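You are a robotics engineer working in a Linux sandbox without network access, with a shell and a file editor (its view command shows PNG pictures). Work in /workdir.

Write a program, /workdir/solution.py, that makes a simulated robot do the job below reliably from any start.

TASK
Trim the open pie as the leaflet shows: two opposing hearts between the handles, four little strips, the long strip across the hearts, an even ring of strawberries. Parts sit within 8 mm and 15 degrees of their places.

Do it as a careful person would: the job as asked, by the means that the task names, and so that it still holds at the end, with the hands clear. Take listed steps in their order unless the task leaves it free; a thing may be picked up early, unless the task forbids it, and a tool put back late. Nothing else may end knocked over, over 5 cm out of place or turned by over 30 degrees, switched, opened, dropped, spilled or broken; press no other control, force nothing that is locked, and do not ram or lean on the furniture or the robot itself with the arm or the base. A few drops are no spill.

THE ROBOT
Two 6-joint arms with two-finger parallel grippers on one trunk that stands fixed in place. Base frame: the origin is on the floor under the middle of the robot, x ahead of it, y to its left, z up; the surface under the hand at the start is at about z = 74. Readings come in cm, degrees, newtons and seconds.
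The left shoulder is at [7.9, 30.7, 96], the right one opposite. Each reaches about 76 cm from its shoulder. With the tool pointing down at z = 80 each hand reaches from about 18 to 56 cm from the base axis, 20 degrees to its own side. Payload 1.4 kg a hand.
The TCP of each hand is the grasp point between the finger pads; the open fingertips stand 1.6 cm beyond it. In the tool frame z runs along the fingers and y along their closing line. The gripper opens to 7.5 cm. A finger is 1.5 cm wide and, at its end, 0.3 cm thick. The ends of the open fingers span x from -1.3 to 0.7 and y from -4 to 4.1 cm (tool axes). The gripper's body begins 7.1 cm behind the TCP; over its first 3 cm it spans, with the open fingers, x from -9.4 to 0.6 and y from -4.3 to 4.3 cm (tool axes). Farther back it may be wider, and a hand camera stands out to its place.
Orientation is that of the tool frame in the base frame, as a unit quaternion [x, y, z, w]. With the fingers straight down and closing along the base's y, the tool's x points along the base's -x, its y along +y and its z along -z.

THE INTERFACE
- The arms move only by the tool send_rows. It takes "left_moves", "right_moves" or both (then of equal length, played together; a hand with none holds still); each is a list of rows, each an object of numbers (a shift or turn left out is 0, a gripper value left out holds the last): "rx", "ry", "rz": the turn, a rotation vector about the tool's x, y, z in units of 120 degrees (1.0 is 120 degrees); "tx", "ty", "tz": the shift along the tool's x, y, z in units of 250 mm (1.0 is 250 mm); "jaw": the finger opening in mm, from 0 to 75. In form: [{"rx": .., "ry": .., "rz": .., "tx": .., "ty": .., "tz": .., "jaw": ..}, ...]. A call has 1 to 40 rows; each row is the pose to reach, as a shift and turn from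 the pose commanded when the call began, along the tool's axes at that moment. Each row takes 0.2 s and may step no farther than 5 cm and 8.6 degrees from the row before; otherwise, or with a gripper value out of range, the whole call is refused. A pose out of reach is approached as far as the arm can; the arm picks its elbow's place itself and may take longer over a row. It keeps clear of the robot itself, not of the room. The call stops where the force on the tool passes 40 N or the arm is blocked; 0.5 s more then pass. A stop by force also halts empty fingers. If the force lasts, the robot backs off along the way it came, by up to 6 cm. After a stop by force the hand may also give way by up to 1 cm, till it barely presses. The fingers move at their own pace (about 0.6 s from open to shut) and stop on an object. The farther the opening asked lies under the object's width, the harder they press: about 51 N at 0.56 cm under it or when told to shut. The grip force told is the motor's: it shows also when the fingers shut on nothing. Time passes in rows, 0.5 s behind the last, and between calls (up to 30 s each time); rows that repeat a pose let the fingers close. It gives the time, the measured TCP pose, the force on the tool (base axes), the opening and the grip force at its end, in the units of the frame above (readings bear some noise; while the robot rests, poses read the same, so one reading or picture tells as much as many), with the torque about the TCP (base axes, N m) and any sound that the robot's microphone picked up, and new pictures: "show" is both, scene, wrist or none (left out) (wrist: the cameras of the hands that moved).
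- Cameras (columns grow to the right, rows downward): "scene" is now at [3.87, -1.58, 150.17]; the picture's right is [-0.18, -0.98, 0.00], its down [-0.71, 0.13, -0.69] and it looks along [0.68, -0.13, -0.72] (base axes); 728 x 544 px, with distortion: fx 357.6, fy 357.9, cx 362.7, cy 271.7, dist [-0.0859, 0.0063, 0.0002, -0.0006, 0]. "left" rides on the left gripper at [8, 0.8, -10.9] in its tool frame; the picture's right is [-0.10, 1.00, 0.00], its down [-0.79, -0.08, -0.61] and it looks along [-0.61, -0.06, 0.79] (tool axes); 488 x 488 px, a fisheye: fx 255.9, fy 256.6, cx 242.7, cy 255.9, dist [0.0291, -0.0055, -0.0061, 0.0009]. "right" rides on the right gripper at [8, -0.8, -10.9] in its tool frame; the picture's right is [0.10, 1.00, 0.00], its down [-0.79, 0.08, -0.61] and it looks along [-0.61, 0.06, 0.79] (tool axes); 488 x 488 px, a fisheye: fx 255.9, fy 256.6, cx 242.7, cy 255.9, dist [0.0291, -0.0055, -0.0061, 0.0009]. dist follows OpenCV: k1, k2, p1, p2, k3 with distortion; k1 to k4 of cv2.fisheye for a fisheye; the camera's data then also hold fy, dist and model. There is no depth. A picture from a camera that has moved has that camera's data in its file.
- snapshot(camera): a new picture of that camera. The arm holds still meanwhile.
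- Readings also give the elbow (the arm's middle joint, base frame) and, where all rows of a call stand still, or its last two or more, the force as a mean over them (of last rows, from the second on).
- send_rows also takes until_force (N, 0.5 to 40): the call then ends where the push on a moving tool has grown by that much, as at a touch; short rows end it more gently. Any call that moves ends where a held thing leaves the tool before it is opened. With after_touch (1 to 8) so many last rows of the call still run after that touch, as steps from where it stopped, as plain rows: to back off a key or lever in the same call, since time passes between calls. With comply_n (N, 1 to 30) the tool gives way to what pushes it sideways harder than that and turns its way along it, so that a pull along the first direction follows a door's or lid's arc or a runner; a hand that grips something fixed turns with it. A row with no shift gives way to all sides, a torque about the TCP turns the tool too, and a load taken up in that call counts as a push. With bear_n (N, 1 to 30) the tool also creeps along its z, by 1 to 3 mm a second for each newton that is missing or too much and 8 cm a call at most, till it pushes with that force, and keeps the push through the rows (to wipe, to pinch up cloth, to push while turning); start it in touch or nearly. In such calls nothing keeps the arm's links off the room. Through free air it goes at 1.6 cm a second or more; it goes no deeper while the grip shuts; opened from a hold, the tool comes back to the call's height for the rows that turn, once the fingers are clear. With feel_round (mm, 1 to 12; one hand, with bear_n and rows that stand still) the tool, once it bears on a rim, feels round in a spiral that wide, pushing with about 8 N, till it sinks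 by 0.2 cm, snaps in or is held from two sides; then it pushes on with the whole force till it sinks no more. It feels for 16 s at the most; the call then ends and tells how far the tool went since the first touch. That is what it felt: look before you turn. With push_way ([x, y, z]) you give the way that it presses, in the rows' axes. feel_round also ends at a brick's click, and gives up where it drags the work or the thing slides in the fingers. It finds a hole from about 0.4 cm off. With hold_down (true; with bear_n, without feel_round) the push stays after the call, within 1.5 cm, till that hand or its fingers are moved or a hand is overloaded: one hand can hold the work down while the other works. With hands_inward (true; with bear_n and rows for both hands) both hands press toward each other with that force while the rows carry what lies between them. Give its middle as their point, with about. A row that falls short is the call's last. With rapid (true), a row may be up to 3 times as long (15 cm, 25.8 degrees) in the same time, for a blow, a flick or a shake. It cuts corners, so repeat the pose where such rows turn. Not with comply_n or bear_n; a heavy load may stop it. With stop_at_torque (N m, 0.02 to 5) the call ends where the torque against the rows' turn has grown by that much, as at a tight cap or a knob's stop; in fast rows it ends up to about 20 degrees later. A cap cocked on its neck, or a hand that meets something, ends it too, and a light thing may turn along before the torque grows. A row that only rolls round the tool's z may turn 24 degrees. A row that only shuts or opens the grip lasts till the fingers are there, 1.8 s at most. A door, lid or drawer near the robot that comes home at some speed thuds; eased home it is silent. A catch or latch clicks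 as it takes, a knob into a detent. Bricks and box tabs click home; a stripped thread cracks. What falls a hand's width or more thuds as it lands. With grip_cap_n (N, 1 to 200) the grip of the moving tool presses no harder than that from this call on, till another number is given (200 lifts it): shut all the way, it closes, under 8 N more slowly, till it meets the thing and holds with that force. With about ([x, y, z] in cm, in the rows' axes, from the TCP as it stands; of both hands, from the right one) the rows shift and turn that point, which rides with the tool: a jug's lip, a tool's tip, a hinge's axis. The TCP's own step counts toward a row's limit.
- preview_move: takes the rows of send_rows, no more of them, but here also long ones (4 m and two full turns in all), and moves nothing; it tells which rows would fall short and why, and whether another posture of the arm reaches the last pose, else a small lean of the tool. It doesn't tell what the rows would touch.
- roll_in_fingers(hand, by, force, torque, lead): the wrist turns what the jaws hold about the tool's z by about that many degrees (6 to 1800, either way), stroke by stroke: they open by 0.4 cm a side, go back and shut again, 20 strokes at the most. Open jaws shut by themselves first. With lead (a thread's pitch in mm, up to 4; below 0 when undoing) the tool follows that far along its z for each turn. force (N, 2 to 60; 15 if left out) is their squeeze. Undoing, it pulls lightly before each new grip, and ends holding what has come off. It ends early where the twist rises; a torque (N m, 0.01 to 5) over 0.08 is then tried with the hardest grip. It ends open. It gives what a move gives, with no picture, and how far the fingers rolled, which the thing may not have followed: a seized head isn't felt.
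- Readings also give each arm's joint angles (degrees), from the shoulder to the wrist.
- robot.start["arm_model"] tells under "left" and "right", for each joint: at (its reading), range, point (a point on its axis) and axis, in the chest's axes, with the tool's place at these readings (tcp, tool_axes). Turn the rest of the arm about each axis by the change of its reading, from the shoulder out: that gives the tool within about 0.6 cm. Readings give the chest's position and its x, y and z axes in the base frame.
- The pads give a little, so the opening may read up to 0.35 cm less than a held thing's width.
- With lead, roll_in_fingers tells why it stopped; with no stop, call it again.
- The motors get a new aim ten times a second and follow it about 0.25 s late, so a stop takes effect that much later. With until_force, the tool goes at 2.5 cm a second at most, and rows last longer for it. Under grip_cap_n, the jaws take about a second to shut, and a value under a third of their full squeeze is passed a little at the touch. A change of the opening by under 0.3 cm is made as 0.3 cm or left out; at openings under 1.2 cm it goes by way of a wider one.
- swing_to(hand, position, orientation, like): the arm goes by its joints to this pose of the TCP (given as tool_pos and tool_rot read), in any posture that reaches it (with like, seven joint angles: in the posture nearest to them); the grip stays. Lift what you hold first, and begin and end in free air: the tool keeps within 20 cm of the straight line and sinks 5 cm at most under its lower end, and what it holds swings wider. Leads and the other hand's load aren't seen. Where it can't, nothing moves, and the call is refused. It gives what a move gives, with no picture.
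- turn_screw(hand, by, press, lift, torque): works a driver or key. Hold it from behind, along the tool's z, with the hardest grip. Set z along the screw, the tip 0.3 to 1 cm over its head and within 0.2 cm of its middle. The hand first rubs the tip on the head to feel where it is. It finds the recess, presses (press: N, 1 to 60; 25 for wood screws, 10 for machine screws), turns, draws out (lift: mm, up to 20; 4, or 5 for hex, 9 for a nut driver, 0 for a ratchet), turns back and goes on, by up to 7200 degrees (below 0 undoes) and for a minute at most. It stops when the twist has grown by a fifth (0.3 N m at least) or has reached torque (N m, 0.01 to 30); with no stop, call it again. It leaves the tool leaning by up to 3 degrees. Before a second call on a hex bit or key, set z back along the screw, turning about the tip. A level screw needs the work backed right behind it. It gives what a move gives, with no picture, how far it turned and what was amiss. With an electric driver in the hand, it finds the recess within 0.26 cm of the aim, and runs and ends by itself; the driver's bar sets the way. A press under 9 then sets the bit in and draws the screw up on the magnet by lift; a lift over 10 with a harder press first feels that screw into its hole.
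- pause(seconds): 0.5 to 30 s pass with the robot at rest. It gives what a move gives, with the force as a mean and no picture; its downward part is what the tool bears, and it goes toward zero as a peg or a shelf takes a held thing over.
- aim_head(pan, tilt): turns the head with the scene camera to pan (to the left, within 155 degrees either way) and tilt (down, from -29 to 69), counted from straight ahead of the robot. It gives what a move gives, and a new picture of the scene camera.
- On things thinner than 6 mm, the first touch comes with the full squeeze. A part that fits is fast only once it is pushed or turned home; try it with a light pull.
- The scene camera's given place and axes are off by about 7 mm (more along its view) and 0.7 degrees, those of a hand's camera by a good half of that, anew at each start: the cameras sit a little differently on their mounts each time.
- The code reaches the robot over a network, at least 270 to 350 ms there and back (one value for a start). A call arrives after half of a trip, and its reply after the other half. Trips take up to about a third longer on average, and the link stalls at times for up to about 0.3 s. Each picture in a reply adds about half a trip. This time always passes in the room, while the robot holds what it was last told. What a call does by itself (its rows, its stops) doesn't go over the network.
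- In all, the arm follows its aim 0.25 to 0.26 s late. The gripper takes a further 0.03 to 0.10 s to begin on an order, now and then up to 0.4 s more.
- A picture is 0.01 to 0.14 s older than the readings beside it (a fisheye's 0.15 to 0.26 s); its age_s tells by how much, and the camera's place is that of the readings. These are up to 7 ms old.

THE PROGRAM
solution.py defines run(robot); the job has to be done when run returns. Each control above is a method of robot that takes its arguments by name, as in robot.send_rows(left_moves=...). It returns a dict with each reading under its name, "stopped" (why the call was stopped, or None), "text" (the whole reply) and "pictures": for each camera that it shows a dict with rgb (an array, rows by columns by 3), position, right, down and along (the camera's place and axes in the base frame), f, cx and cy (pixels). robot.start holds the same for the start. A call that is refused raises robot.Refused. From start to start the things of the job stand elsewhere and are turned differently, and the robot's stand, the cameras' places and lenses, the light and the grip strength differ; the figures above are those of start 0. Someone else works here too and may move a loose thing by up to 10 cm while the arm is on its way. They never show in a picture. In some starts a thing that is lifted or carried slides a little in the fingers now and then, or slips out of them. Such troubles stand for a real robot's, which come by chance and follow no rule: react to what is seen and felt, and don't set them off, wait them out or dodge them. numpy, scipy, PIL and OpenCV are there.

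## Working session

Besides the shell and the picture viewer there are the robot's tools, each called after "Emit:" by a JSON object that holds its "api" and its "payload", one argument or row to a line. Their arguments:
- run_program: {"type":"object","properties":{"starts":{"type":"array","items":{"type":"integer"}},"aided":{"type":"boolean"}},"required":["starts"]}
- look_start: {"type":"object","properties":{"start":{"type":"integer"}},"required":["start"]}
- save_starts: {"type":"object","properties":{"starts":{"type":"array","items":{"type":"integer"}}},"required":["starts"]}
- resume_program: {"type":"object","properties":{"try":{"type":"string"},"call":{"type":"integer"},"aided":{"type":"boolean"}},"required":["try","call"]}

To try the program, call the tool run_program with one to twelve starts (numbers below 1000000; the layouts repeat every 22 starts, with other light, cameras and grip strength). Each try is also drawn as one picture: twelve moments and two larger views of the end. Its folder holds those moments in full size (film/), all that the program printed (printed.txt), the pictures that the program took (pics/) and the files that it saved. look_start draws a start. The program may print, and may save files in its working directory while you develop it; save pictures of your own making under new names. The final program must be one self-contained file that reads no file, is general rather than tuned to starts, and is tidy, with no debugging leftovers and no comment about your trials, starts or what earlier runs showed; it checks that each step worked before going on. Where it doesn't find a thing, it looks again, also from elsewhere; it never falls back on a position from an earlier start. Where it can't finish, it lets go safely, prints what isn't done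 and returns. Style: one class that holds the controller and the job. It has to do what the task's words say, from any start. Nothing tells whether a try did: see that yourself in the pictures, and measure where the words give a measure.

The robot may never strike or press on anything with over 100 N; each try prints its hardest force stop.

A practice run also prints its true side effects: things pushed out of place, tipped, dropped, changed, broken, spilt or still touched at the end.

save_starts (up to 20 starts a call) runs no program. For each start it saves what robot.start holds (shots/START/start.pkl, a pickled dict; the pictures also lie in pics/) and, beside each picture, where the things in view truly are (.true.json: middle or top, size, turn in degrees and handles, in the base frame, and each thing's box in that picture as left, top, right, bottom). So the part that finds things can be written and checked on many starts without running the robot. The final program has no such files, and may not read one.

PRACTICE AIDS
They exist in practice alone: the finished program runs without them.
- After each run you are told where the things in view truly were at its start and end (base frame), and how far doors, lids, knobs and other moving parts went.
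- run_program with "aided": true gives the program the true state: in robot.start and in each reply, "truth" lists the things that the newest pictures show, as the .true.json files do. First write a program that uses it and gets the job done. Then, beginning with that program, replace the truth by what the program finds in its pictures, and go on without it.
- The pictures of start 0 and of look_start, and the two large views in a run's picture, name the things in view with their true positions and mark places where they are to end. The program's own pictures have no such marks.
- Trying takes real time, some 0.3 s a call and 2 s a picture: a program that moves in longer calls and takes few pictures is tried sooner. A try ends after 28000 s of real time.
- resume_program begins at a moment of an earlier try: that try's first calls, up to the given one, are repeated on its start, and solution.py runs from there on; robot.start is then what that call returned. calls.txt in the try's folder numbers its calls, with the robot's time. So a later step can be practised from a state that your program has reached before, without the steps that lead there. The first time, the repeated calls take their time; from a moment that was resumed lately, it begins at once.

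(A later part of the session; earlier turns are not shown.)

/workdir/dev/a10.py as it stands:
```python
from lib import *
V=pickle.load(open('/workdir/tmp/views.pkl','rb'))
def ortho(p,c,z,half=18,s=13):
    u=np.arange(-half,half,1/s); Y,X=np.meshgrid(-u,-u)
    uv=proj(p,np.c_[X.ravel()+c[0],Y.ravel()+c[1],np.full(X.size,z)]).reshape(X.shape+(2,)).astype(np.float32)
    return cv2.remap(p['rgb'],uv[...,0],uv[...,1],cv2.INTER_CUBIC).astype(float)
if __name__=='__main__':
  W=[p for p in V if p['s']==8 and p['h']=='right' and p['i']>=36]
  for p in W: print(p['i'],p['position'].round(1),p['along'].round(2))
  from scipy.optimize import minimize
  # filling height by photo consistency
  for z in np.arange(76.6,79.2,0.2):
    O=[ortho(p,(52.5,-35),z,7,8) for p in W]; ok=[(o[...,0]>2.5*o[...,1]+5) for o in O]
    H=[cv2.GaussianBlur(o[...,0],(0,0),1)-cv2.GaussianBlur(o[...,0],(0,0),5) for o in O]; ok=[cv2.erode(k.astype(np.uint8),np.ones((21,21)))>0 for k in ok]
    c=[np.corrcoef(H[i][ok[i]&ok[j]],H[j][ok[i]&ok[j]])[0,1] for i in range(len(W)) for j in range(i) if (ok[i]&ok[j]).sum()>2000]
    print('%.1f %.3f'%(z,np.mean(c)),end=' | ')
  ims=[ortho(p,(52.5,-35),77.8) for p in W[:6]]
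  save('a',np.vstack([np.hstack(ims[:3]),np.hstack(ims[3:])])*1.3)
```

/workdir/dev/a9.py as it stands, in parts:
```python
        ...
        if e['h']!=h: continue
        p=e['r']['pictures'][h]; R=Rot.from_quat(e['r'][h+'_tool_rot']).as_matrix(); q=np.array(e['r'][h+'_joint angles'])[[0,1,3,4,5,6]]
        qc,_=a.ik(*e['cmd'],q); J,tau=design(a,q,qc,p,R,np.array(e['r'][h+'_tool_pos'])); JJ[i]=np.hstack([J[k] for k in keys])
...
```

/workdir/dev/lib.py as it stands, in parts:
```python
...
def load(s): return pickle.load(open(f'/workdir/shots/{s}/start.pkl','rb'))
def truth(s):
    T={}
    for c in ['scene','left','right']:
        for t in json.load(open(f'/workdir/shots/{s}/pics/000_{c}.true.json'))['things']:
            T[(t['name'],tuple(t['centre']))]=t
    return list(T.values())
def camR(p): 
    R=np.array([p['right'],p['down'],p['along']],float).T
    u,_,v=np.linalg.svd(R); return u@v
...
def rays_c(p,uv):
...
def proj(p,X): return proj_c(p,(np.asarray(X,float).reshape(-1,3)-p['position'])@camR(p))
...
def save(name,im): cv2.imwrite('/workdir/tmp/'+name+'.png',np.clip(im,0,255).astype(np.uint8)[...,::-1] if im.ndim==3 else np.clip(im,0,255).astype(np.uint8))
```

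View /workdir/tmp/m0.png

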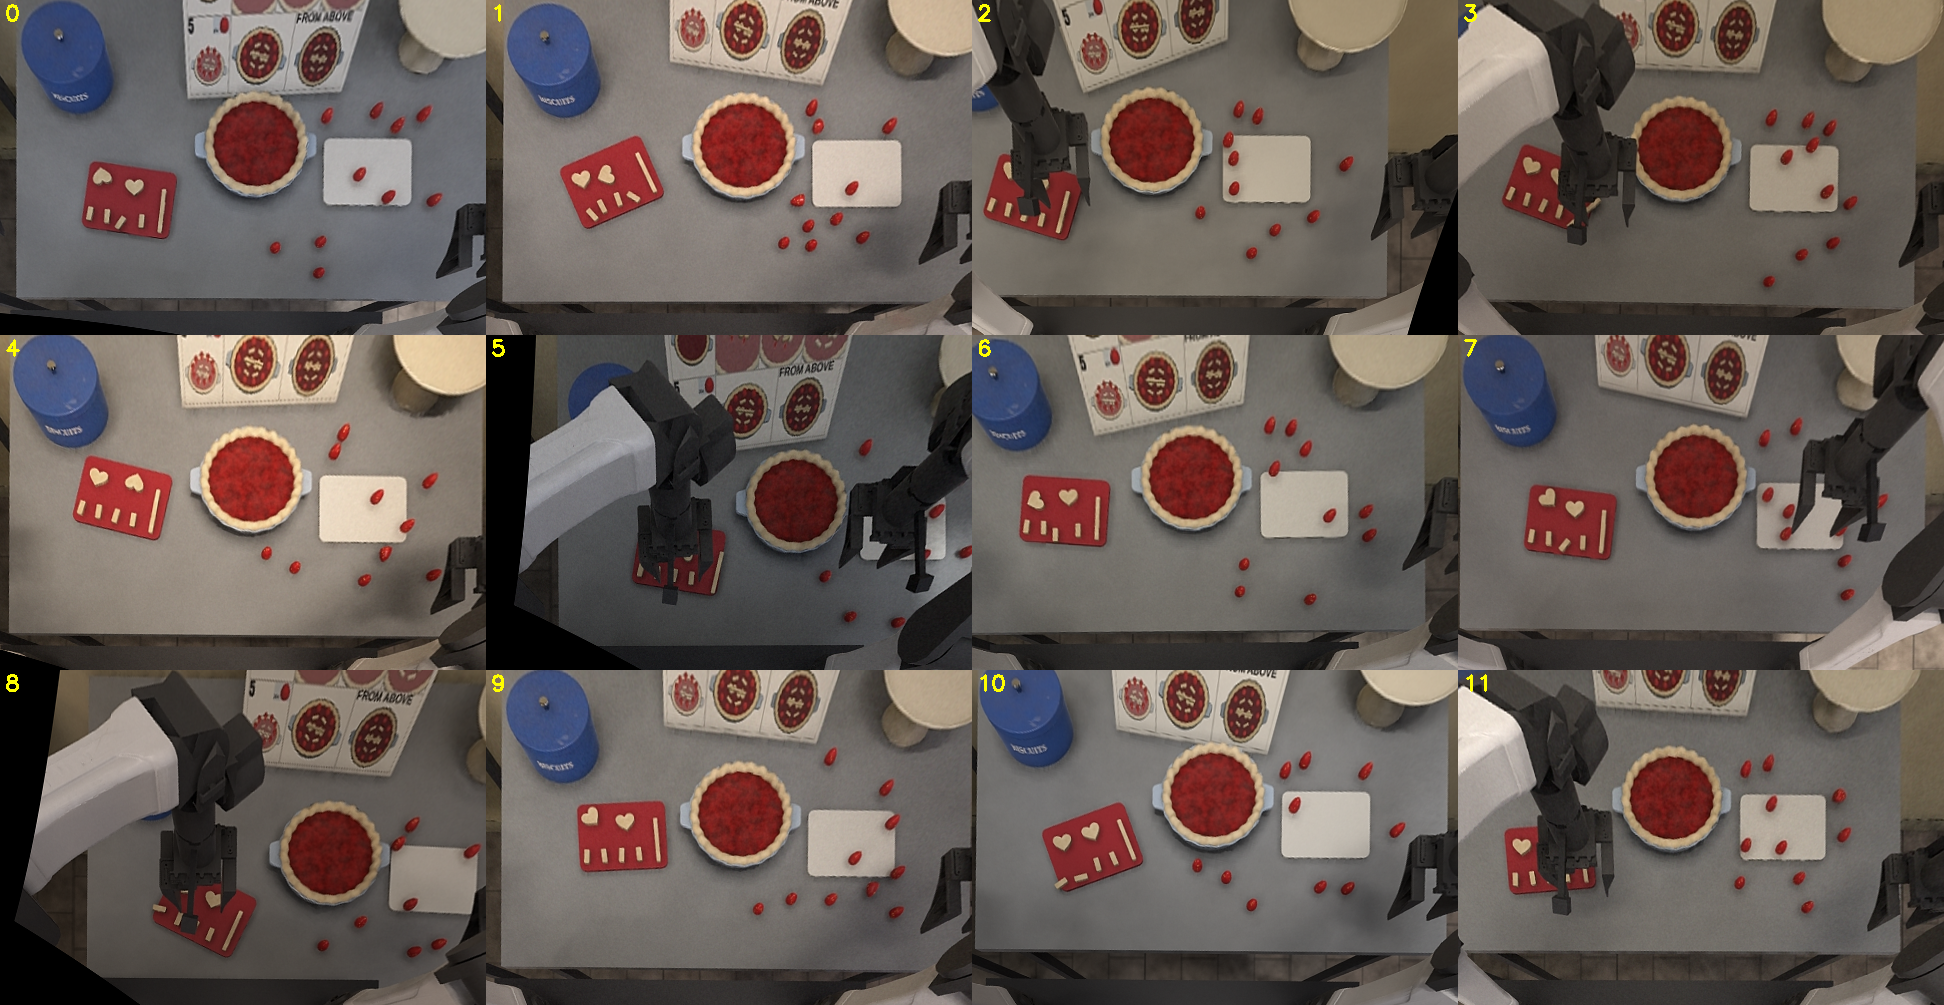

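View /workdir/tmp/m1.png

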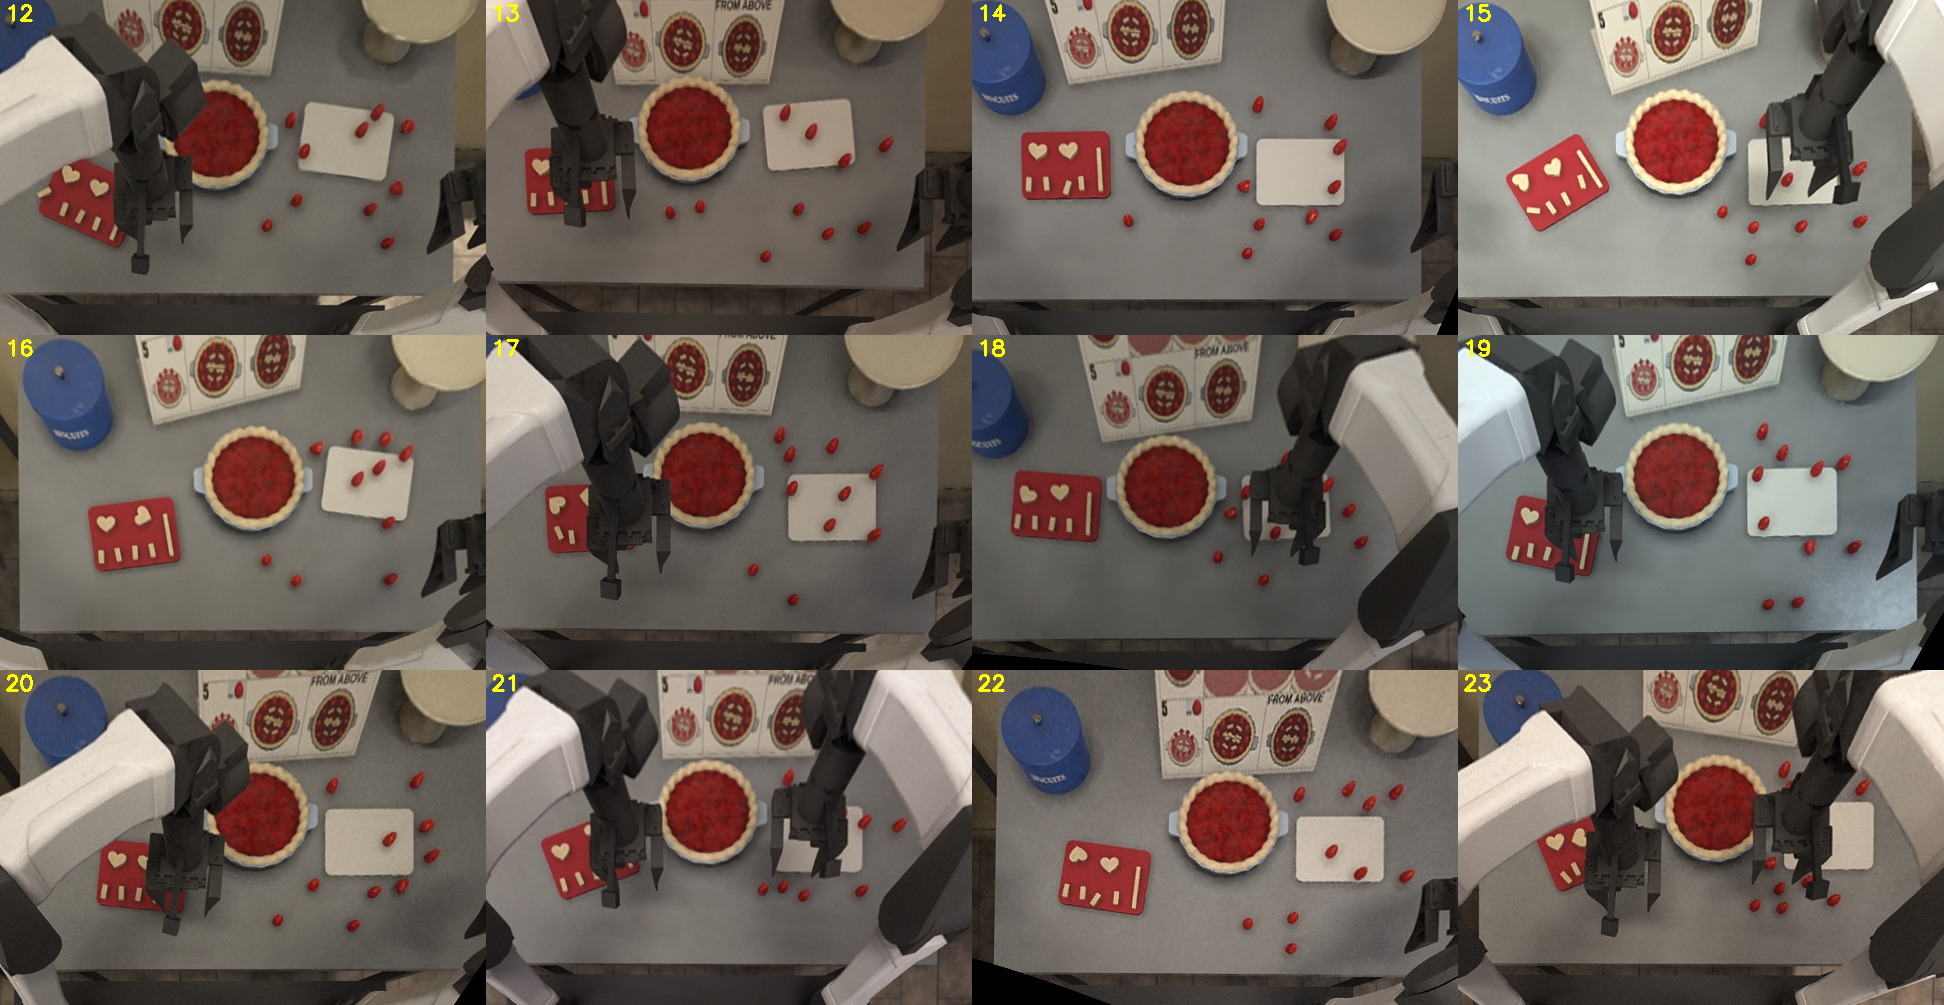

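```bash
cd /workdir/dev; cat > b1.py <<'E'
from lib import *
from scipy.optimize import least_squares
def R_(ax,d): return Rot.from_euler(ax,d,degrees=True).as_matrix()
def fk(q,side,g):
    bx,by,off,z0,L1,L2,L3,tx,tz,e0,e1,e2=g
    R=R_('z',q[0]); p=np.array([bx,by*side,z0])+R@[off,0,0]
    R=R@R_('y',q[1]-90+e0); p=p+R@[L1,0,0]
    R=R@R_('y',q[2]+e1); p=p+R@[L2,0,0]
    R=R@R_('y',q[3]+e2); p=p+R@[L3,0,0]
    return p,R
D=pickle.load(open('/workdir/runs/011_start8/log.pkl','rb'))
for h in ('left','right'):
    m=D['start']['arm_model'][h]
    for k,v in m.items(): print(h,k,np.round(v,3).tolist())
E
python b1.py; grep -n "def fk" -A14 a*.py | head -60
python -c "
from lib import *
V=pickle.load(open('/workdir/tmp/views.pkl','rb'))
out=[]
for s in (8,9,20):
    D=pickle.load(open(f'/workdir/runs/011_start{s}/log.pkl','rb')); T={}
    for e in D['log']:
        for t in e['r'].get('truth') or []: T[tuple(np.round(t['centre'],0))]=t
    for p in V:
        if p['s']!=s: continue
        for t in T.values():
            if 'straw' in t['name']:
                d=np.array(t['centre'])-p['position']; n=np.linalg.norm(d); uv=proj(p,t['centre'])[0]
                if n<27 and 40<uv[0]<448 and 40<uv[1]<270 and not(uv[1]>200 and 150<uv[0]<330): out.append((np.degrees(np.arcsin(-d[2]/n)),n,t['tilt'],p,t))
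out.sort(key=lambda x:x[0]); print(out[0][4]); print(len(out))
ims=[]
for e,n,tl,p,t in out[:6]+[o for o in out if o[2]>5][:6]:
    c=np.array(t['centre']); w=(c-p['position'])/n; a=np.cross(w,[0,0,1]); a/=np.linalg.norm(a); b=np.cross(w,a)
    u=np.arange(-2.5,2.5,1/50); U,W=np.meshgrid(u,u); uv=proj(p,c+U.reshape(-1,1)*a+W.reshape(-1,1)*b).reshape(U.shape+(2,)).astype(np.float32)
    im=cv2.remap(p['rgb'],uv[...,0],uv[...,1],cv2.INTER_CUBIC).copy(); cv2.putText(im,'%d %d %d'%(e,n,tl),(5,20),0,.6,(255,255,0),1); ims.append(im)
save('a',np.vstack([np.hstack(ims[:6]),np.hstack(ims[6:12])])*1.4)
"
```

```text
left at [51.42, 31.79, 0.0, 64.49, 83.3, 90.22, 51.05]
left range [[-148.0, 173.0], [-88.0, 118.0], [0.0, 0.0], [2.0, 175.0], [-88.0, 88.0], [2.0, 178.0], [-118.0, 118.0]]
left point [[6.0, 30.0, -4.09], [7.25, 28.43, 0.0], [7.25, 28.43, 0.0], [15.92, 17.56, 22.44], [31.51, -1.99, 25.73], [34.01, -5.12, 18.36], [31.57, -2.04, 14.8]]
left axis [[0.0, 0.0, -1.0], [0.782, 0.624, 0.0], [0.0, 0.0, 0.0], [0.782, 0.624, 0.0], [0.782, 0.624, 0.0], [0.624, -0.782, 0.007], [-0.008, 0.003, 1.0]]
{'name': 'open strawberry pie', 'centre': [51.0, -35.0, 76.6], 'size': [31.6, 26.2, 5.3], 'yaw': -90.0, 'tilt': 0, 'foot_top_z': [74.0, 79.3]}
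85Traceback (most recent call last):
  File "/workdir/dev/b1.py", line 14, in <module>
    for k,v in m.items(): print(h,k,np.round(v,3).tolist())
                                    ~~~~~~~~^^^^^
    return _wrapfunc(a, 'round', decimals=decimals, out=out)
    return _wrapit(obj, method, *args, **kwds)
    result = getattr(arr, method)(*args, **kwds)
numpy._core._exceptions._UFuncOutputCastingError: Cannot cast ufunc 'multiply' output from dtype('float64') to dtype('bool') with casting rule 'same_kind'
```

View /workdir/tmp/a.png

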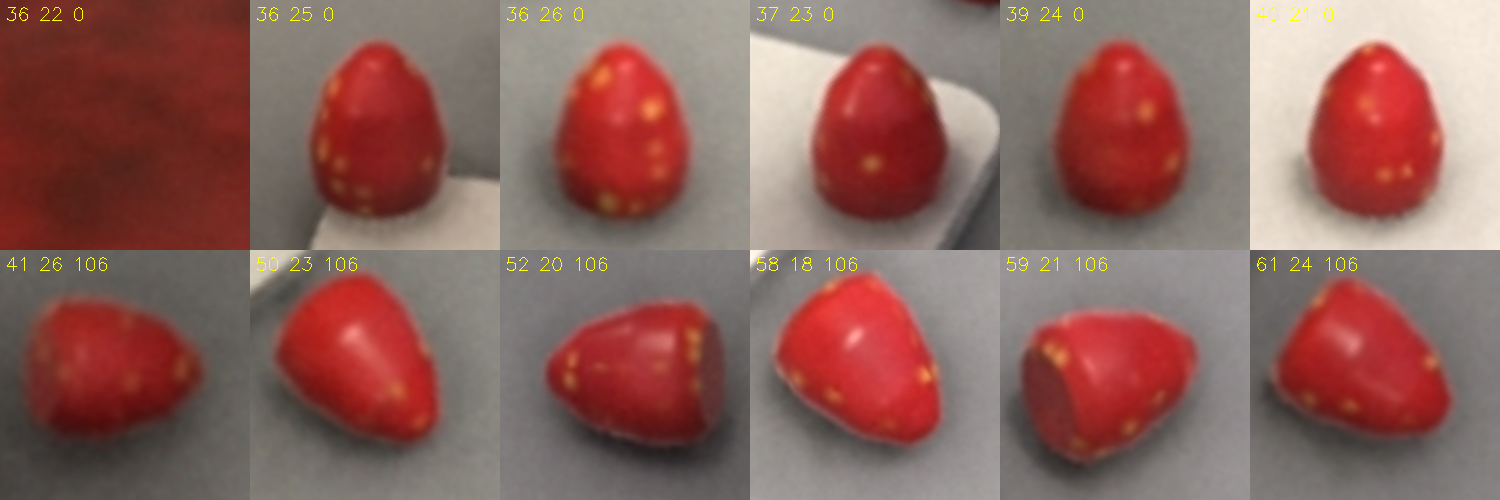

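```bash
cd /workdir/dev; cat > b2.py <<'E'
from lib import *
from scipy.optimize import least_squares
np.set_printoptions(precision=3,suppress=True,linewidth=200)
V=pickle.load(open('/workdir/tmp/views.pkl','rb'))
TT={}
for s in (8,9,20):
    D=pickle.load(open(f'/workdir/runs/011_start{s}/log.pkl','rb')); T={}
    for e in D['log']:
        for t in e['r'].get('truth') or []: T[tuple(np.round(t['centre'],0))]=t
    TT[s]=list(T.values())
def field(p):
    im=cv2.GaussianBlur(p['rgb'].astype(np.float32),(0,0),0.7); return (im[...,0]-im[...,1])/(im[...,0]+im[...,1]+8)-.33,im
def planes(p,f):
    "edge pixels -> rays, outward normals (world)"
    cs,_=cv2.findContours((f>0).astype(np.uint8),cv2.RETR_LIST,cv2.CHAIN_APPROX_NONE); uv=np.vstack([c[:,0] for c in cs])
    g=cv2.GaussianBlur(f,(0,0),1.5); G=np.c_[cv2.Sobel(g,-1,1,0)[uv[:,1],uv[:,0]],cv2.Sobel(g,-1,0,1)[uv[:,1],uv[:,0]]]; n=-G/(np.linalg.norm(G,axis=1,keepdims=True)+1e-9)
    s=np.arange(-1,2.01,.25); U=(uv[:,None]+s[None,:,None]*n[:,None]).astype(np.float32); c=cv2.remap(f,U[...,0],U[...,1],cv2.INTER_LINEAR)
    uv=uv+n*(-1+.25*(c>0).sum(1)-.125)[:,None]; R=camR(p); d=rays_c(p,uv)@R.T; t=rays_c(p,uv+.5*n[:,::-1]*[1,-1])@R.T-d
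    N=np.cross(d,t); N/=np.linalg.norm(N,axis=1,keepdims=True)+1e-12; N*=np.sign((N*(rays_c(p,uv+n)@R.T-d)).sum(1))[:,None]
    return uv,n,d,N
if __name__=='__main__':
  for s in TT: print([t for t in TT[s] if 'pie' in t['name'] or t['tilt']>0][:3], {t['name'] for t in TT[s]})
  A=[]
  for p in V:
    f,im=field(p); uv,n,d,N=planes(p,f); o=p['position']
    for t in TT[p['s']]:
        if t['name']!='hulled strawberry' or t['tilt']>0: continue
        c=np.array(t['centre']); L=np.linalg.norm(c-o)
        if L>28: continue
        k=(np.linalg.norm(np.cross(d,c-o),axis=1)<2.2)&(d@(c-o)>0); h=N[k]@(o-c)
        if k.sum()<40 or np.linalg.norm(N[k].mean(0))>.15 or h.min()<1: continue
        A.append(np.c_[np.degrees(np.arcsin(N[k,2])),h])
  A=np.vstack(A); print(len(A))
  e=np.arange(-55,56,5); h=np.array([np.median(A[abs(A[:,0]-x)<2.5,1]) for x in e]); 
  dh=np.gradient(h,np.radians(e)); r=np.radians(e)
  print(np.c_[e,h,h*np.cos(r)-dh*np.sin(r),1.7+h*np.sin(r)+dh*np.cos(r)])
E
python b2.py
```

```text
[{'name': 'open strawberry pie', 'centre': [51.0, -35.0, 76.6], 'size': [31.6, 26.2, 5.3], 'yaw': -90.0, 'tilt': 0, 'foot_top_z': [74.0, 79.3]}] {'thick pastry heart', 'hulled strawberry', 'long pastry strip', 'open strawberry pie', 'little pastry strip'}
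[{'name': 'hulled strawberry', 'centre': [43.5, -51.6, 75.2], 'size': [2.8, 2.8, 3.4], 'yaw': -84.0, 'tilt': 106, 'foot_top_z': [72.8, 77.6]}] {'thick pastry heart', 'long pastry strip', 'hulled strawberry', 'little pastry strip'}
[{'name': 'hulled strawberry', 'centre': [60.2, -61.8, 75.2], 'size': [2.8, 2.8, 3.4], 'yaw': -170.0, 'tilt': 106, 'foot_top_z': [73.1, 77.3]}, {'name': 'hulled strawberry', 'centre': [43.8, -54.7, 75.2], 'size': [2.8, 2.8, 3.4], 'yaw': 99.0, 'tilt': 106, 'foot_top_z': [72.8, 77.6]}] {'thick pastry heart', 'long pastry strip', 'hulled strawberry', 'little pastry strip'}
3866
[[-55.        nan     nan     nan]
 [-50.      1.686     nan     nan]
 [-45.      1.759   1.458   0.67 ]
 [-40.      1.739   1.271   0.509]
 [-35.      1.743   1.289   0.503]
 [-30.      1.697   1.14    0.282]
 [-25.      1.628   1.116   0.241]
 [-20.      1.548   1.149   0.33 ]
 [-15.      1.472   1.193   0.468]
 [-10.      1.394   1.232   0.658]
 [ -5.      1.33    1.261   0.855]
 [  0.      1.267   1.267   0.933]
 [  5.      1.196   1.247   1.169]
 [ 10.      1.155   1.182   1.647]
 [ 15.      1.151   1.075   2.136]
 [ 20.      1.18    1.027   2.328]
 [ 25.      1.193   0.972   2.437]
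 [ 30.      1.225   0.849   2.679]
 [ 35.      1.267   0.64    2.994]
 [ 40.      1.346   0.48    3.222]
 [ 45.      1.416   0.363   3.34 ]
 [ 50.      1.504   0.12    3.562]
 [ 55.      1.609  -0.068   3.712]]
numpy/_core/fromnumeric.py:3860: RuntimeWarning: Mean of empty slice.
  return _methods._mean(a, axis=axis, dtype=dtype,
numpy/_core/_methods.py:144: RuntimeWarning: invalid value encountered in scalar divide
  ret = ret.dtype.type(ret / rcount)
```

```bash
cd /workdir/dev; cat > b3.py <<'E'
from b2 import *
from a10 import ortho
C=np.array([51,-35.]); W=[p for p in V if p['s']==8 and np.linalg.norm(p['position'][:2]-C)<32]
print(len(W))
E=[]
for p in W:
    f,im=field(p); uv,n,d,N=planes(p,f); o=p['position']
    U=(uv+4*n).astype(np.float32); c=cv2.remap(im,U[:,:1],U[:,1:],cv2.INTER_LINEAR)[:,0]
    g=o[:2]+d[:,:2]*((78.6-o[2])/d[:,2])[:,None]-C; r=np.linalg.norm(g,axis=1)
    k=(abs(r-11)<1.3)&(c[:,1]>45)&((c[:,1]-c[:,2])/(c[:,1]+c[:,2])>.1)&((N[:,:2]*g).sum(1)>0)
    E.append(np.c_[np.tile(o,(k.sum(),1)),d[k],np.full(k.sum(),p['i'])])
E=np.vstack(E); o,d=E[:,:3],E[:,3:6]
def res(x,full=False):
    cx,cy,zf,r0,w,top=x; t=np.linspace(0,np.pi/2,12); z=zf+(top-zf)*np.sin(t); r=r0+w*(1-np.cos(t))
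    g=o[:,None,:2]+d[:,None,:2]*((z-o[:,2:])/d[:,2:])[...,None]-[cx,cy]; D=np.linalg.norm(g,axis=2)-r
    if full: k=D.argmax(1); gg=g[np.arange(len(k)),k]; return D.max(1),np.degrees(np.arctan2(gg[:,1],gg[:,0])),k
    return D.max(1)
s=least_squares(res,[51,-35,78.3,11.1,1,79.2],loss='cauchy',f_scale=.25); print(s.x,np.median(abs(s.fun)))
r,ph,k=res(s.x,True)
for sel,name in ((k==0,'foot'),(k>3,'shoulder')):
    sel=sel&(abs(r)<.6); amp=[2*np.mean(r[sel]*np.exp(1j*n*np.radians(ph[sel]))) for n in range(30)]
    print(name,sel.sum(),[(n,round(abs(a),3),round(np.degrees(np.angle(a)))) for n,a in enumerate(amp) if abs(a)>.035])
ims=[]
for i,c in ((37,(51,-49)),(45,(51,-49)),(43,(51,-49)),(36,(51,-21)),(47,(51,-21)),(40,(51,-21))):
    p=[p for p in W if p['i']==i][0]; im=np.ascontiguousarray(ortho(p,c,77.8,6,40)*1.3)
    for k in range(0,480,40): im[k,::4]=im[::4,k]=(255,255,0)
    ims.append(im)
save('a',np.vstack([np.hstack(ims[:3]),np.hstack(ims[3:])]))
E
python b3.py
```

```text
23
[ 51.036 -35.017  78.196  11.027   0.044  78.996] 0.09213671657639644
foot 4631 [(24, np.float64(0.126), 93), (25, np.float64(0.04), 93)]
shoulder 2901 [(2, np.float64(0.041), -4), (23, np.float64(0.062), -111), (24, np.float64(0.104), 83), (25, np.float64(0.086), -83)]/workdir/dev/b3.py:10: RuntimeWarning: invalid value encountered in divide
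  k=(abs(r-11)<1.3)&(c[:,1]>45)&((c[:,1]-c[:,2])/(c[:,1]+c[:,2])>.1)&((N[:,:2]*g).sum(1)>0)
```

View /workdir/tmp/a.png

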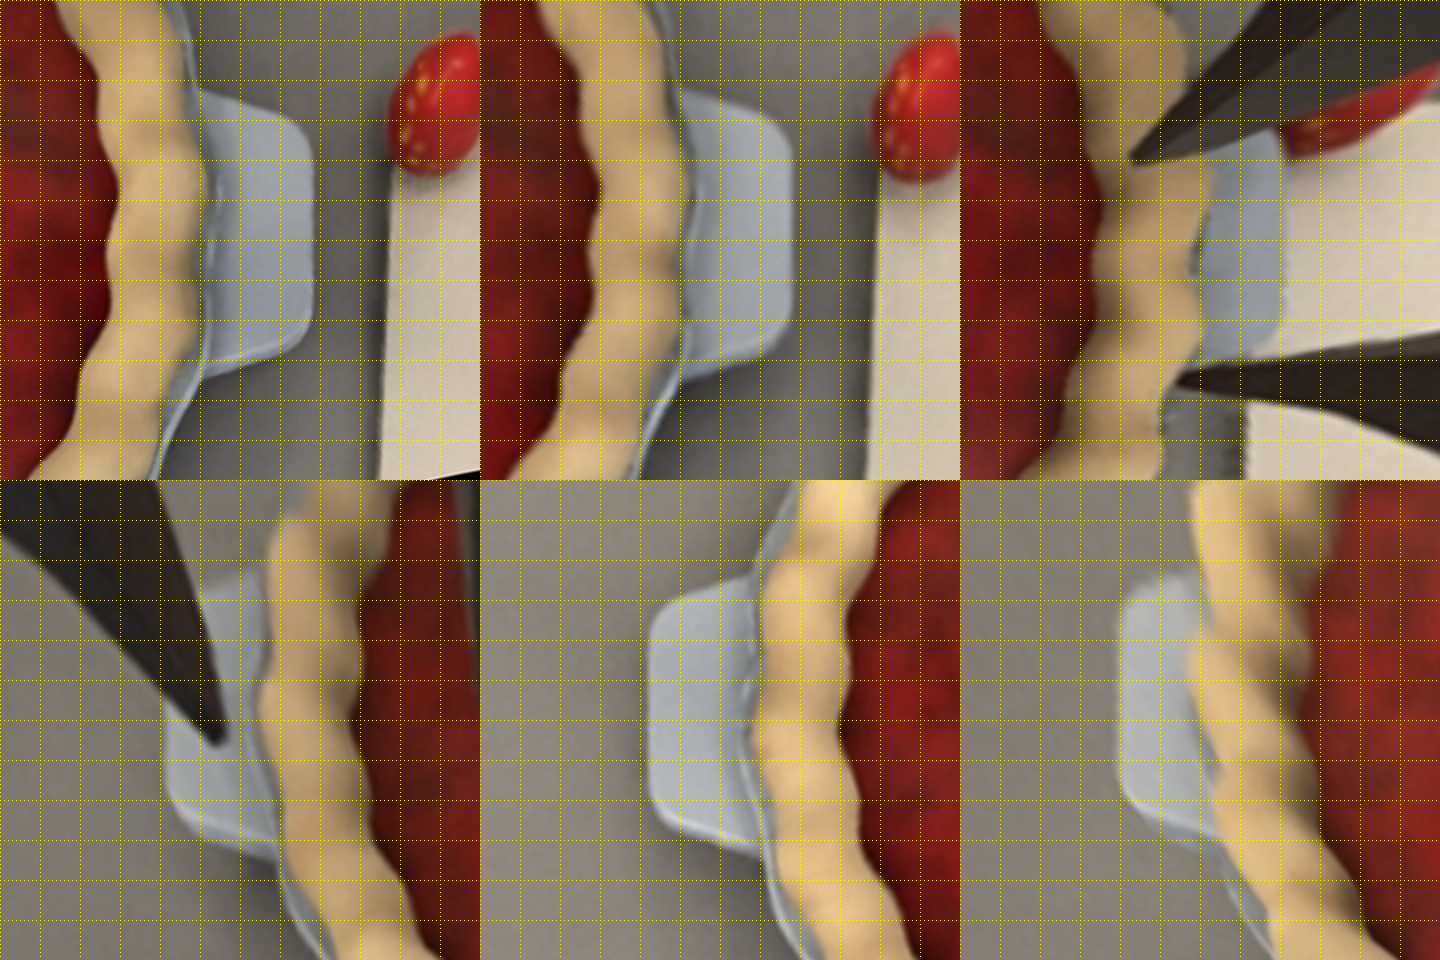

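```bash
cd /workdir/dev; cat > b4.py <<'E'
from b2 import *
def R_(ax,d): return Rot.from_euler(ax,d,degrees=True).as_matrix()
def fk(r,side,g):
    bx,by,off,z0,L1,L2,L3,tx,tz,e=g
    R=R_('z',-side*r[0]); p=np.array([bx,by*side,z0])+R@[off,0,0]
    R=R@R_('y',r[1]); p=p+R@[0,0,L1]
    R=R@R_('y',r[3]-e); p=p+R@[0,0,L2]
    R=R@R_('y',r[4]+e); p=p+R@[0,0,L3]
    R=R@R_('x',-side*(r[5]-90))@R_('z',-side*r[6]); return p+R@[tx,0,tz],R
S=[]
for s in (8,9,20):
    D=pickle.load(open(f'/workdir/runs/011_start{s}/log.pkl','rb'))
    S+=[(e['r'][e['h']+'_joint angles'],1 if e['h']=='left' else -1,e['r'][e['h']+'_tool_pos'],Rot.from_quat(e['r'][e['h']+'_tool_rot']).as_matrix()) for e in D['log'] if e['tag']=='pause']
def res(g): return np.concatenate([np.r_[fk(r,sd,g)[0]-p,.3*Rot.from_matrix(fk(r,sd,g)[1]@R.T).as_rotvec(degrees=True)] for r,sd,p,R in S])
g0=[6,30,2,96,26.4,25.2,7.4,4.45,16.6,13.76]; print(res(g0).reshape(-1,6).std(0),res(g0).reshape(-1,6).mean(0))
s=least_squares(res,g0); print(s.x,s.fun.reshape(-1,6).std(0))
# colours
def at(p,X):
    uv=proj(p,X); k=(uv>20).all(1)&(uv[:,0]<468)&(uv[:,1]<225); uv=uv[k].astype(int); return cv2.blur(p['rgb'].astype(np.float32),(3,3))[uv[:,1],uv[:,0]]
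def st(n,c,g):
    c=np.vstack(c); 
    if len(c)<3: return
    c=c/g; R,G,B=c.T; q=lambda v:np.percentile(v,[10,50,90])
    print('  %-7s'%n,'lum',q(c.mean(1)).round(),'rho',q((R-G)/(R+G)).round(2),'yel',q((G-B)/(G+B)).round(2),'blue',q((B-R)/(B+R)).round(2))
t=np.linspace(0,6.28,30)
for s,h in ((8,'left'),(8,'right'),(9,'left'),(20,'left'),(20,'right')):
    W=[p for p in V if p['s']==s and p['h']==h]; tb=[at(p,np.c_[np.full(20,33.),np.linspace(-60,30,20),np.full(20,74)]) for p in W]; g=np.median(np.vstack(tb),0); print(s,h,g); g=g/g.mean()
    st('table',tb,g)
    st('pastry',[at(p,[np.add(x['centre'],[0,0,.4]) for x in TT[s] if 'pastry' in x['name']]) for p in W],g)
    st('berry',[at(p,[x['centre'] for x in TT[s] if 'hulled' in x['name']]) for p in W],g)
    if s==8:
        st('crust',[at(p,np.c_[51+12*np.cos(t),-35+12*np.sin(t),t*0+79.1]) for p in W],g)
        st('fill',[at(p,np.c_[51+7*np.cos(t),-35+7*np.sin(t),t*0+78.3]) for p in W],g)
        st('handle',[at(p,[[51,-20,78],[51,-50,78]]) for p in W],g)
E
python b4.py
```

```text
[0.033 0.048 0.035 0.017 0.018 0.017] [-0.059  0.019  0.012  0.001 -0.001  0.003]
[ 5.997 29.999  2.024 96.018 26.39  25.205  7.423  4.39  16.605 13.72 ] [0.023 0.028 0.032 0.017 0.018 0.017]
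8 left [110.444  86.778  70.   ]
  table   lum [ 57.  90. 109.] rho [nan nan nan] yel [nan nan nan] blue [nan nan nan]
  pastry  lum [126. 138. 149.] rho [-0.03 -0.03 -0.03] yel [0.04 0.04 0.05] blue [-0.02 -0.01 -0.01]
  berry   lum [42. 44. 53.] rho [0.45 0.53 0.57] yel [-0.07 -0.04 -0.02] blue [-0.55 -0.49 -0.4 ]
  crust   lum [132. 149. 161.] rho [-0.03 -0.03 -0.02] yel [0.03 0.04 0.05] blue [-0.02 -0.01  0.  ]
  fill    lum [56. 65. 78.] rho [0.2 0.3 0.4] yel [-0.12 -0.01  0.  ] blue [-0.38 -0.29 -0.11]
  handle  lum [144. 151. 161.] rho [-0.12 -0.11 -0.11] yel [-0.11 -0.11 -0.11] blue [0.22 0.22 0.23]
8 right [94.667 89.    83.222]
  table   lum [66. 89. 98.] rho [-0.01 -0.01  0.01] yel [-0.01 -0.    0.01] blue [-0.01  0.    0.01]
  pastry  lum [122. 129. 132.] rho [0.05 0.05 0.05] yel [0.12 0.12 0.12] blue [-0.18 -0.17 -0.17]
  berry   lum [45. 54. 64.] rho [0.5  0.61 0.64] yel [-0.02  0.02  0.16] blue [-0.67 -0.61 -0.57]
  crust   lum [114. 128. 140.] rho [0.05 0.05 0.06] yel [0.11 0.12 0.13] blue [-0.19 -0.17 -0.16]
  fill    lum [38. 46. 55.] rho [0.41 0.52 0.59] yel [-0.    0.05  0.08] blue [-0.62 -0.56 -0.42]
  handle  lum [121. 130. 140.] rho [-0.04 -0.04 -0.04] yel [-0.04 -0.04 -0.03] blue [0.07 0.08 0.09]
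9 left [130.    124.889 121.   ]
  table   lum [111. 125. 132.] rho [-0.01 -0.    0.  ] yel [-0.    0.    0.01] blue [-0.   -0.    0.01]
  pastry  lum [142. 170. 189.] rho [0.05 0.05 0.05] yel [0.11 0.11 0.12] blue [-0.17 -0.16 -0.15]
20 left [100.444  98.444  92.778]
  table   lum [ 91.  97. 108.] rho [-0. -0.  0.] yel [-0. -0.  0.] blue [-0.    0.    0.01]
  pastry  lum [116. 138. 152.] rho [0.05 0.05 0.06] yel [0.1  0.11 0.12] blue [-0.18 -0.16 -0.16]
20 right [113.111 108.556 101.556]
  table   lum [ 61. 107. 120.] rho [-0.01 -0.01  0.45] yel [-0.01  0.    0.01] blue [-0.5   0.01  0.02]
  pastry  lum [127. 147. 161.] rho [0.05 0.05 0.09] yel [0.09 0.11 0.11] blue [-0.17 -0.16 -0.15]
  berry   lum [50. 61. 78.] rho [0.38 0.59 0.64] yel [-0.03  0.01  0.16] blue [-0.65 -0.6  -0.47]/workdir/dev/b4.py:24: RuntimeWarning: invalid value encountered in divide
  print('  %-7s'%n,'lum',q(c.mean(1)).round(),'rho',q((R-G)/(R+G)).round(2),'yel',q((G-B)/(G+B)).round(2),'blue',q((B-R)/(B+R)).round(2))
```

```bash
cd /workdir; ls runs/011_start8/pics | head -12; ls runs/011_start8/pics | wc -l; head -8 runs/011_start8/calls.txt | cut -c1-200; df -h /workdir | tail -1
mkdir -p src; cat > src/p1_head.py <<'E'
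"""Trim the pie: two hearts, four little strips, the long strip, then a ring of strawberries.

The arms' readings are some degrees off, so one Kalman filter holds the errors of both arms and
of all cameras together with the poses of the things. It is fed with the things' outlines in every
picture. Lengths are in cm, angles in degrees, poses are 4 x 4 matrices in the base frame.
"""
from types import SimpleNamespace as Record

import cv2
import numpy as np
from scipy import ndimage
from scipy.spatial.transform import Rotation

X, Y, Z = 0, 1, 2
HANDS = ("left", "right")
SIDE = {"left": 1, "right": -1}

# Heights in the room.
TABLE, BOARD, FILLING, CRUST, HANDLE = 74.0, 74.8, 78.3, 79.3, 78.05
PASTRY_THICKNESS = 0.8
LYING_TILT, LYING_HEIGHT = 106.0, 1.2

# The arm. Joints: swivel, shoulder, elbow, wrist pitch, wrist yaw, roll.
ARM_BASE, SHOULDER, UPPER_ARM, FOREARM, WRIST = (6.0, 30.0, 96.02), 2.02, 26.39, 25.2, 7.42
WRIST_TO_TCP, ELBOW_KINK = np.array([4.39, 0.0, 16.6]), 13.72
JOINT_LOW = np.array([-140.0, -85.0, 3.0, -74.0, -88.0, -88.0 - 30.0])
JOINT_HIGH = np.array([140.0, 115.0, 158.0, 101.7, 88.0, 118.0])
FRICTION_LAG = np.array([0.25, 0.75, 0.6, 0.4, 0.4, 0.5])
GRIP_FORCE = 3.5
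HOVER = 5.0

# An arm's part of the filter's state, and how far each entry may be off at first.
OFFSET, LOCAL, STAND, MOUNT, SLACK = slice(0, 6), slice(6, 12), slice(12, 18), slice(18, 24), 24
LOCAL_SPREAD = np.array([0.1, 0.12, 0.12, 0.2, 0.25, 0.15])
ARM_SPREAD = np.r_[[2.2] * 6, LOCAL_SPREAD, 1, 1, 1, 0.7, 1, 0.3, [0.35] * 3, [0.45] * 3, 0.08]
HEAD_SPREAD = np.array([0.7, 0.7, 1.2, 0.7, 0.7, 0.7])

# The map of the table.
CELL, MAP_CORNER, MAP_SHAPE = 0.25, np.array([0.0, -105.0]), (440, 720)


def shift(by):
    by = np.asarray(by, float)
    pose = np.tile(np.eye(4), by.shape[:-1] + (1, 1))
    pose[..., :3, 3] = by
    return pose


def turn(axis, angle):
    angle = np.radians(angle)
    pose = np.tile(np.eye(4), np.shape(angle) + (1, 1))
    a, b = (axis + 1) % 3, (axis + 2) % 3
    pose[..., a, a] = pose[..., b, b] = np.cos(angle)
    pose[..., b, a], pose[..., a, b] = np.sin(angle), -np.sin(angle)
    return pose


def rigid(six):
    """The pose for a shift and a rotation vector."""
    six = np.asarray(six, float)
    pose = shift(six[..., :3])
    pose[..., :3, :3] = Rotation.from_rotvec(six[..., 3:], degrees=True).as_matrix()
    return pose


def unrigid(pose):
    vector = Rotation.from_matrix(pose[..., :3, :3]).as_rotvec(degrees=True)
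    return np.concatenate([pose[..., :3, 3], vector], -1)


def inverse(pose):
    return np.linalg.inv(pose)


def apply(pose, points):
    return points @ np.swapaxes(pose[..., :3, :3], -1, -2) + pose[..., None, :3, 3]


def length(vectors):
    return np.linalg.norm(vectors, axis=-1)


def unit(vectors):
    return vectors / (length(vectors)[..., None] + 1e-12)


def bearing(vectors):
    return np.degrees(np.arctan2(vectors[..., Y], vectors[..., X]))


def wrap(angle, period=360.0):
    return (angle + period / 2) % period - period / 2


def combinations(*values):
    return [grid.ravel() for grid in np.meshgrid(*values, indexing="ij")]


def disc(radius):
    return cv2.getStructuringElement(cv2.MORPH_ELLIPSE, (2 * int(round(radius)) + 1,) * 2)


def fill_hull(image, pixels, value, rim=0):
    hull = cv2.convexHull(np.clip(np.round(pixels), -9999, 9999).astype(np.int32))
    cv2.fillConvexPoly(image, hull, value)
    if rim:
        cv2.polylines(image, [hull], True, value, 2 * rim)


def cells(points):
    """The map's (row, column) for points of the room."""
    index = np.round((np.asarray(points)[..., :2] - MAP_CORNER) / CELL).astype(int)
    return np.clip(index[..., 0], 0, MAP_SHAPE[0] - 1), np.clip(index[..., 1], 0, MAP_SHAPE[1] - 1)


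def draw(image, points, value):
    fill_hull(image, (points[:, 1::-1] - MAP_CORNER[::-1]) / CELL, value)


def hand_turn(heading, tilt, roll=0.0):
    """Fingers down, then tipped forward along a heading, then rolled."""
    return turn(Z, heading) @ turn(Y, 180.0 - np.asarray(tilt)) @ turn(Z, roll)


def arm_base(hand):
    return np.array(ARM_BASE) * [1, SIDE[hand], 1]


def forward(q):
    """The tool's pose relative to the arm's base."""
    pose = turn(Z, q[..., 0]) @ shift([SHOULDER, 0, 0])
    for joint, link in ((1, UPPER_ARM), (2, FOREARM), (3, WRIST)):
        pose = pose @ turn(Y, q[..., joint]) @ shift([0, 0, link])
    return pose @ turn(X, q[..., 4]) @ turn(Z, q[..., 5]) @ shift(WRIST_TO_TCP)


def backward(pose):
    """The joints for a pose relative to the arm's base. Out of reach, the elbow is negative."""
    wrist = pose[..., :3, 3] - pose[..., :3, :3] @ WRIST_TO_TCP
    swivel = bearing(wrist)
    rest = turn(Z, -swivel) @ pose
    pitch = np.arctan2(rest[..., 0, 2], rest[..., 2, 2]) % (2 * np.pi)
    yaw = -np.arcsin(np.clip(rest[..., 1, 2], -1, 1))
    roll = np.arctan2(rest[..., 1, 0], rest[..., 1, 1])
    out = length(wrist[..., :2]) - SHOULDER - WRIST * np.sin(pitch)
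    up = wrist[..., Z] - WRIST * np.cos(pitch)
    cosine = (out ** 2 + up ** 2 - UPPER_ARM ** 2 - FOREARM ** 2) / (2 * UPPER_ARM * FOREARM)
    elbow = np.where(cosine > 1, -0.5, np.arccos(np.clip(cosine, -1, 1)))
    lift = np.arctan2(out, up) - np.arctan2(FOREARM * np.sin(elbow), UPPER_ARM + FOREARM * np.cos(elbow))
    return np.degrees(np.stack([np.radians(swivel), lift, elbow, pitch - lift - elbow, yaw, roll], -1))


def prism(outline, low, high):
    return np.vstack([np.c_[outline, np.full(len(outline), z)] for z in (low, high)])


def slab(long, wide):
    return prism(np.array([[1, 1], [-1, 1], [-1, -1], [1, -1]]) * [long / 2, wide / 2], -0.4, 0.4)


def circle(radius, count=24):
    angle = np.arange(count) * 2 * np.pi / count
    return np.c_[radius * np.cos(angle), radius * np.sin(angle)]


def revolved(profile, count=24):
    return np.vstack([np.c_[circle(radius, count), np.full(count, z)] for z, radius in profile])


def heart_shape():
    angle = np.radians(np.linspace(-47, 90, 10))
    lobe = np.c_[1.2 + 1.3 * np.cos(angle), 0.8 + 1.3 * np.sin(angle)]
    return prism(np.vstack([lobe, lobe * [-1, 1], [[0, -2.1]]]), -0.4, 0.4)


def loft(sections, gap):
    """Points on the sides of a body given by its sections (z, x from, x to, y from, y to)."""
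    sections, points = np.array(sections, float), []
    for z in np.linspace(sections[0, 0], sections[-1, 0], int(np.ptp(sections[:, 0]) / gap) + 2):
        x0, x1, y0, y1 = (np.interp(z, sections[:, 0], sections[:, k]) for k in range(1, 5))
        xs, ys = (np.linspace(a, b, int((b - a) / gap) + 2) for a, b in ((x0, x1), (y0, y1)))
        points += [(x, y, z) for x in xs for y in ys if x in (x0, x1) or y in (y0, y1)]
    return np.array(points)


# Shapes about their middles (the pie: about its foot, handles along x).
SHAPES = {
    "heart": heart_shape(),
    "little strip": slab(3.6, 1.4),
    "long strip": slab(11.6, 1.1),
    "berry": revolved([(-1.7, 1.03), (-1.3, 1.28), (-0.6, 1.36), (0.65, 1.07), (1.3, 0.68), (1.7, 0.28)]),
    "pie": revolved([(0.0, 11.0), (4.2, 13.15), (4.9, 13.0), (5.3, 12.3)], 36),
}
HALF_HANDLE = np.array([[12.5, 3.55], [14.9, 2.95], [15.5, 2.6], [15.8, 1.9]])
HANDLE_SHAPE = prism(np.vstack([HALF_HANDLE, HALF_HANDLE * [1, -1]]), HANDLE - TABLE - 0.45, HANDLE - TABLE)
HANDLE_SHAPES = (HANDLE_SHAPE, HANDLE_SHAPE * [-1, 1, 1])
FILLING_EDGE = circle(11.03 + 0.125 * np.sin(24 * np.arange(96) * 2 * np.pi / 96), 96)

# The hand in the tool frame; a finger's y counts outward from its pad.
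FINGER_END = loft([(-1.4, -3.4, 0.7, 0, 1.3), (1.6, -0.4, 0.7, 0, 0.3)], 0.7)
FINGER_ROOT = loft([(-5.6, -10.5, 0.7, 0, 2.7), (-3.8, -6.0, 0.7, 0, 2.1), (-1.4, -3.4, 0.7, 0, 1.3)], 1.8)
PALM = np.vstack([loft([(-9.5, -10.5, 0.7, -4.6, 4.6), (-5.6, -10.5, 0.7, -4.6, 4.6)], 2.4),
                  loft([(-22, -7.5, -1.4, -3.1, 3.1), (-12, -7.5, -1.4, -3.1, 3.1)], 4.0)])
CAMERA_BOX = np.array([(x, y, z) for y in (-1.2, 0.0, 1.2)
                       for x, z in ((9.2, -10.3), (10.7, -12.2), (7.3, -11.8), (8.8, -13.7))])

# The leaflet: what goes where on the pie (along the handles, across them, turn), in its order.
DESIGN = (
    [("heart", -2.9, 0.0, 0.0), ("heart", 2.9, 0.0, 180.0)]
    + [("little strip", 2.75 * u, 4.87 * v, -29.0 * u * v) for u in (-1, 1) for v in (-1, 1)]
    + [("long strip", 0.0, 0.0, 0.0)]
    + [("berry", u, v, 0.0) for u, v in circle(9.0, 10)]
)
SYMMETRY = {"heart": 360.0, "little strip": 180.0, "long strip": 180.0, "berry": 15.0, "pie": 180.0}


def fingers(shape, jaw):
    return [(shape + [0, jaw / 2, 0]) * [1, side, 1] for side in (1, -1)]


def project(lens, points):
    """Pixels for points in the camera's frame."""
    k = lens["dist"]
    if lens["model"] == "fisheye":
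        radius = length(points[:, :2]) + 1e-9
        angle = np.minimum(np.arctan2(radius, points[:, Z]), 1.6)
        flat = points[:, :2] * (angle * np.polyval([*k[3::-1], 1], angle ** 2) / radius)[:, None]
    else:
        x, y = np.clip(points[:, :2] / np.maximum(points[:, 2:], 1e-3), -1.6, 1.6).T
        square = x * x + y * y
        gain = np.polyval([k[4], k[1], k[0], 1], square)
        flat = np.c_[x * gain + 2 * k[2] * x * y + k[3] * (square + 2 * x * x),
                     y * gain + 2 * k[3] * x * y + k[2] * (square + 2 * y * y)]
    return flat * [lens["f"], lens["fy"]] + [lens["cx"], lens["cy"]]


def rays(lens, pixels):
    """Unit rays in the camera's frame for pixels."""
    k = np.asarray(lens["dist"], float)
    flat = (np.asarray(pixels, float) - [lens["cx"], lens["cy"]]) / [lens["f"], lens["fy"]]
    if lens["model"] != "fisheye":
        return unit(np.c_[cv2.undistortPoints(flat[:, None], np.eye(3), k)[:, 0], np.ones(len(flat))])
    angle = radius = length(flat)
    for _ in range(5):
        angle = radius / np.polyval([*k[3::-1], 1], np.minimum(angle, 1.6) ** 2)
    return np.c_[unit(flat) * np.sin(angle)[:, None], np.cos(angle)]


def sample(image, pixels, outside=0.0):
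    pixels = pixels.astype(np.float32).reshape(len(pixels), -1, 2)
    return cv2.remap(image, pixels[..., 0], pixels[..., 1], cv2.INTER_LINEAR, borderValue=outside)


def outline(shape, eye, count):
    """Points along a convex shape's outline as seen from eye, and the outward normals there."""
    sight = shape - eye
    along = unit(sight.mean(0))
    across = unit(np.cross(along, [0.31, 0.83, 0.47]))
    flat = np.c_[sight @ across, sight @ np.cross(along, across)] / np.maximum(sight @ along, 1e-3)[:, None]
    ring = cv2.convexHull(flat.astype(np.float32), returnPoints=False).ravel()
    ring = np.r_[ring, ring[0]]
    run = np.r_[0, np.cumsum(length(np.diff(flat[ring], axis=0)))]
    at = (np.arange(count) + 0.5) * run[-1] / count
    points = np.stack([np.interp(at, run, shape[ring, k]) for k in range(3)], -1)
    edge = np.searchsorted(run, at)
    normals = unit(np.cross(shape[ring[edge]] - shape[ring[edge - 1]], points - eye))
    return points, normals * np.sign(np.sum(normals * (points - shape.mean(0)), 1))[:, None]


def filling_outline(eye):
    """Where the filling ends in a picture: at the crust's foot, or behind its shoulder."""
    foot, shoulder = prism(FILLING_EDGE, 4.2, 5.0).reshape(2, -1, 3)
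    normals = unit(np.cross(np.cross(foot, [0, 0, 1.0]), foot - eye))
    normals *= np.sign(np.sum(normals[:, :2] * FILLING_EDGE, 1))[:, None]
    return np.where(normals[:, 2:] < 0, shoulder, foot), normals


def find_edges(field, pixels, normals, reach):
    """How far along each normal the field steps down, and whether it does."""
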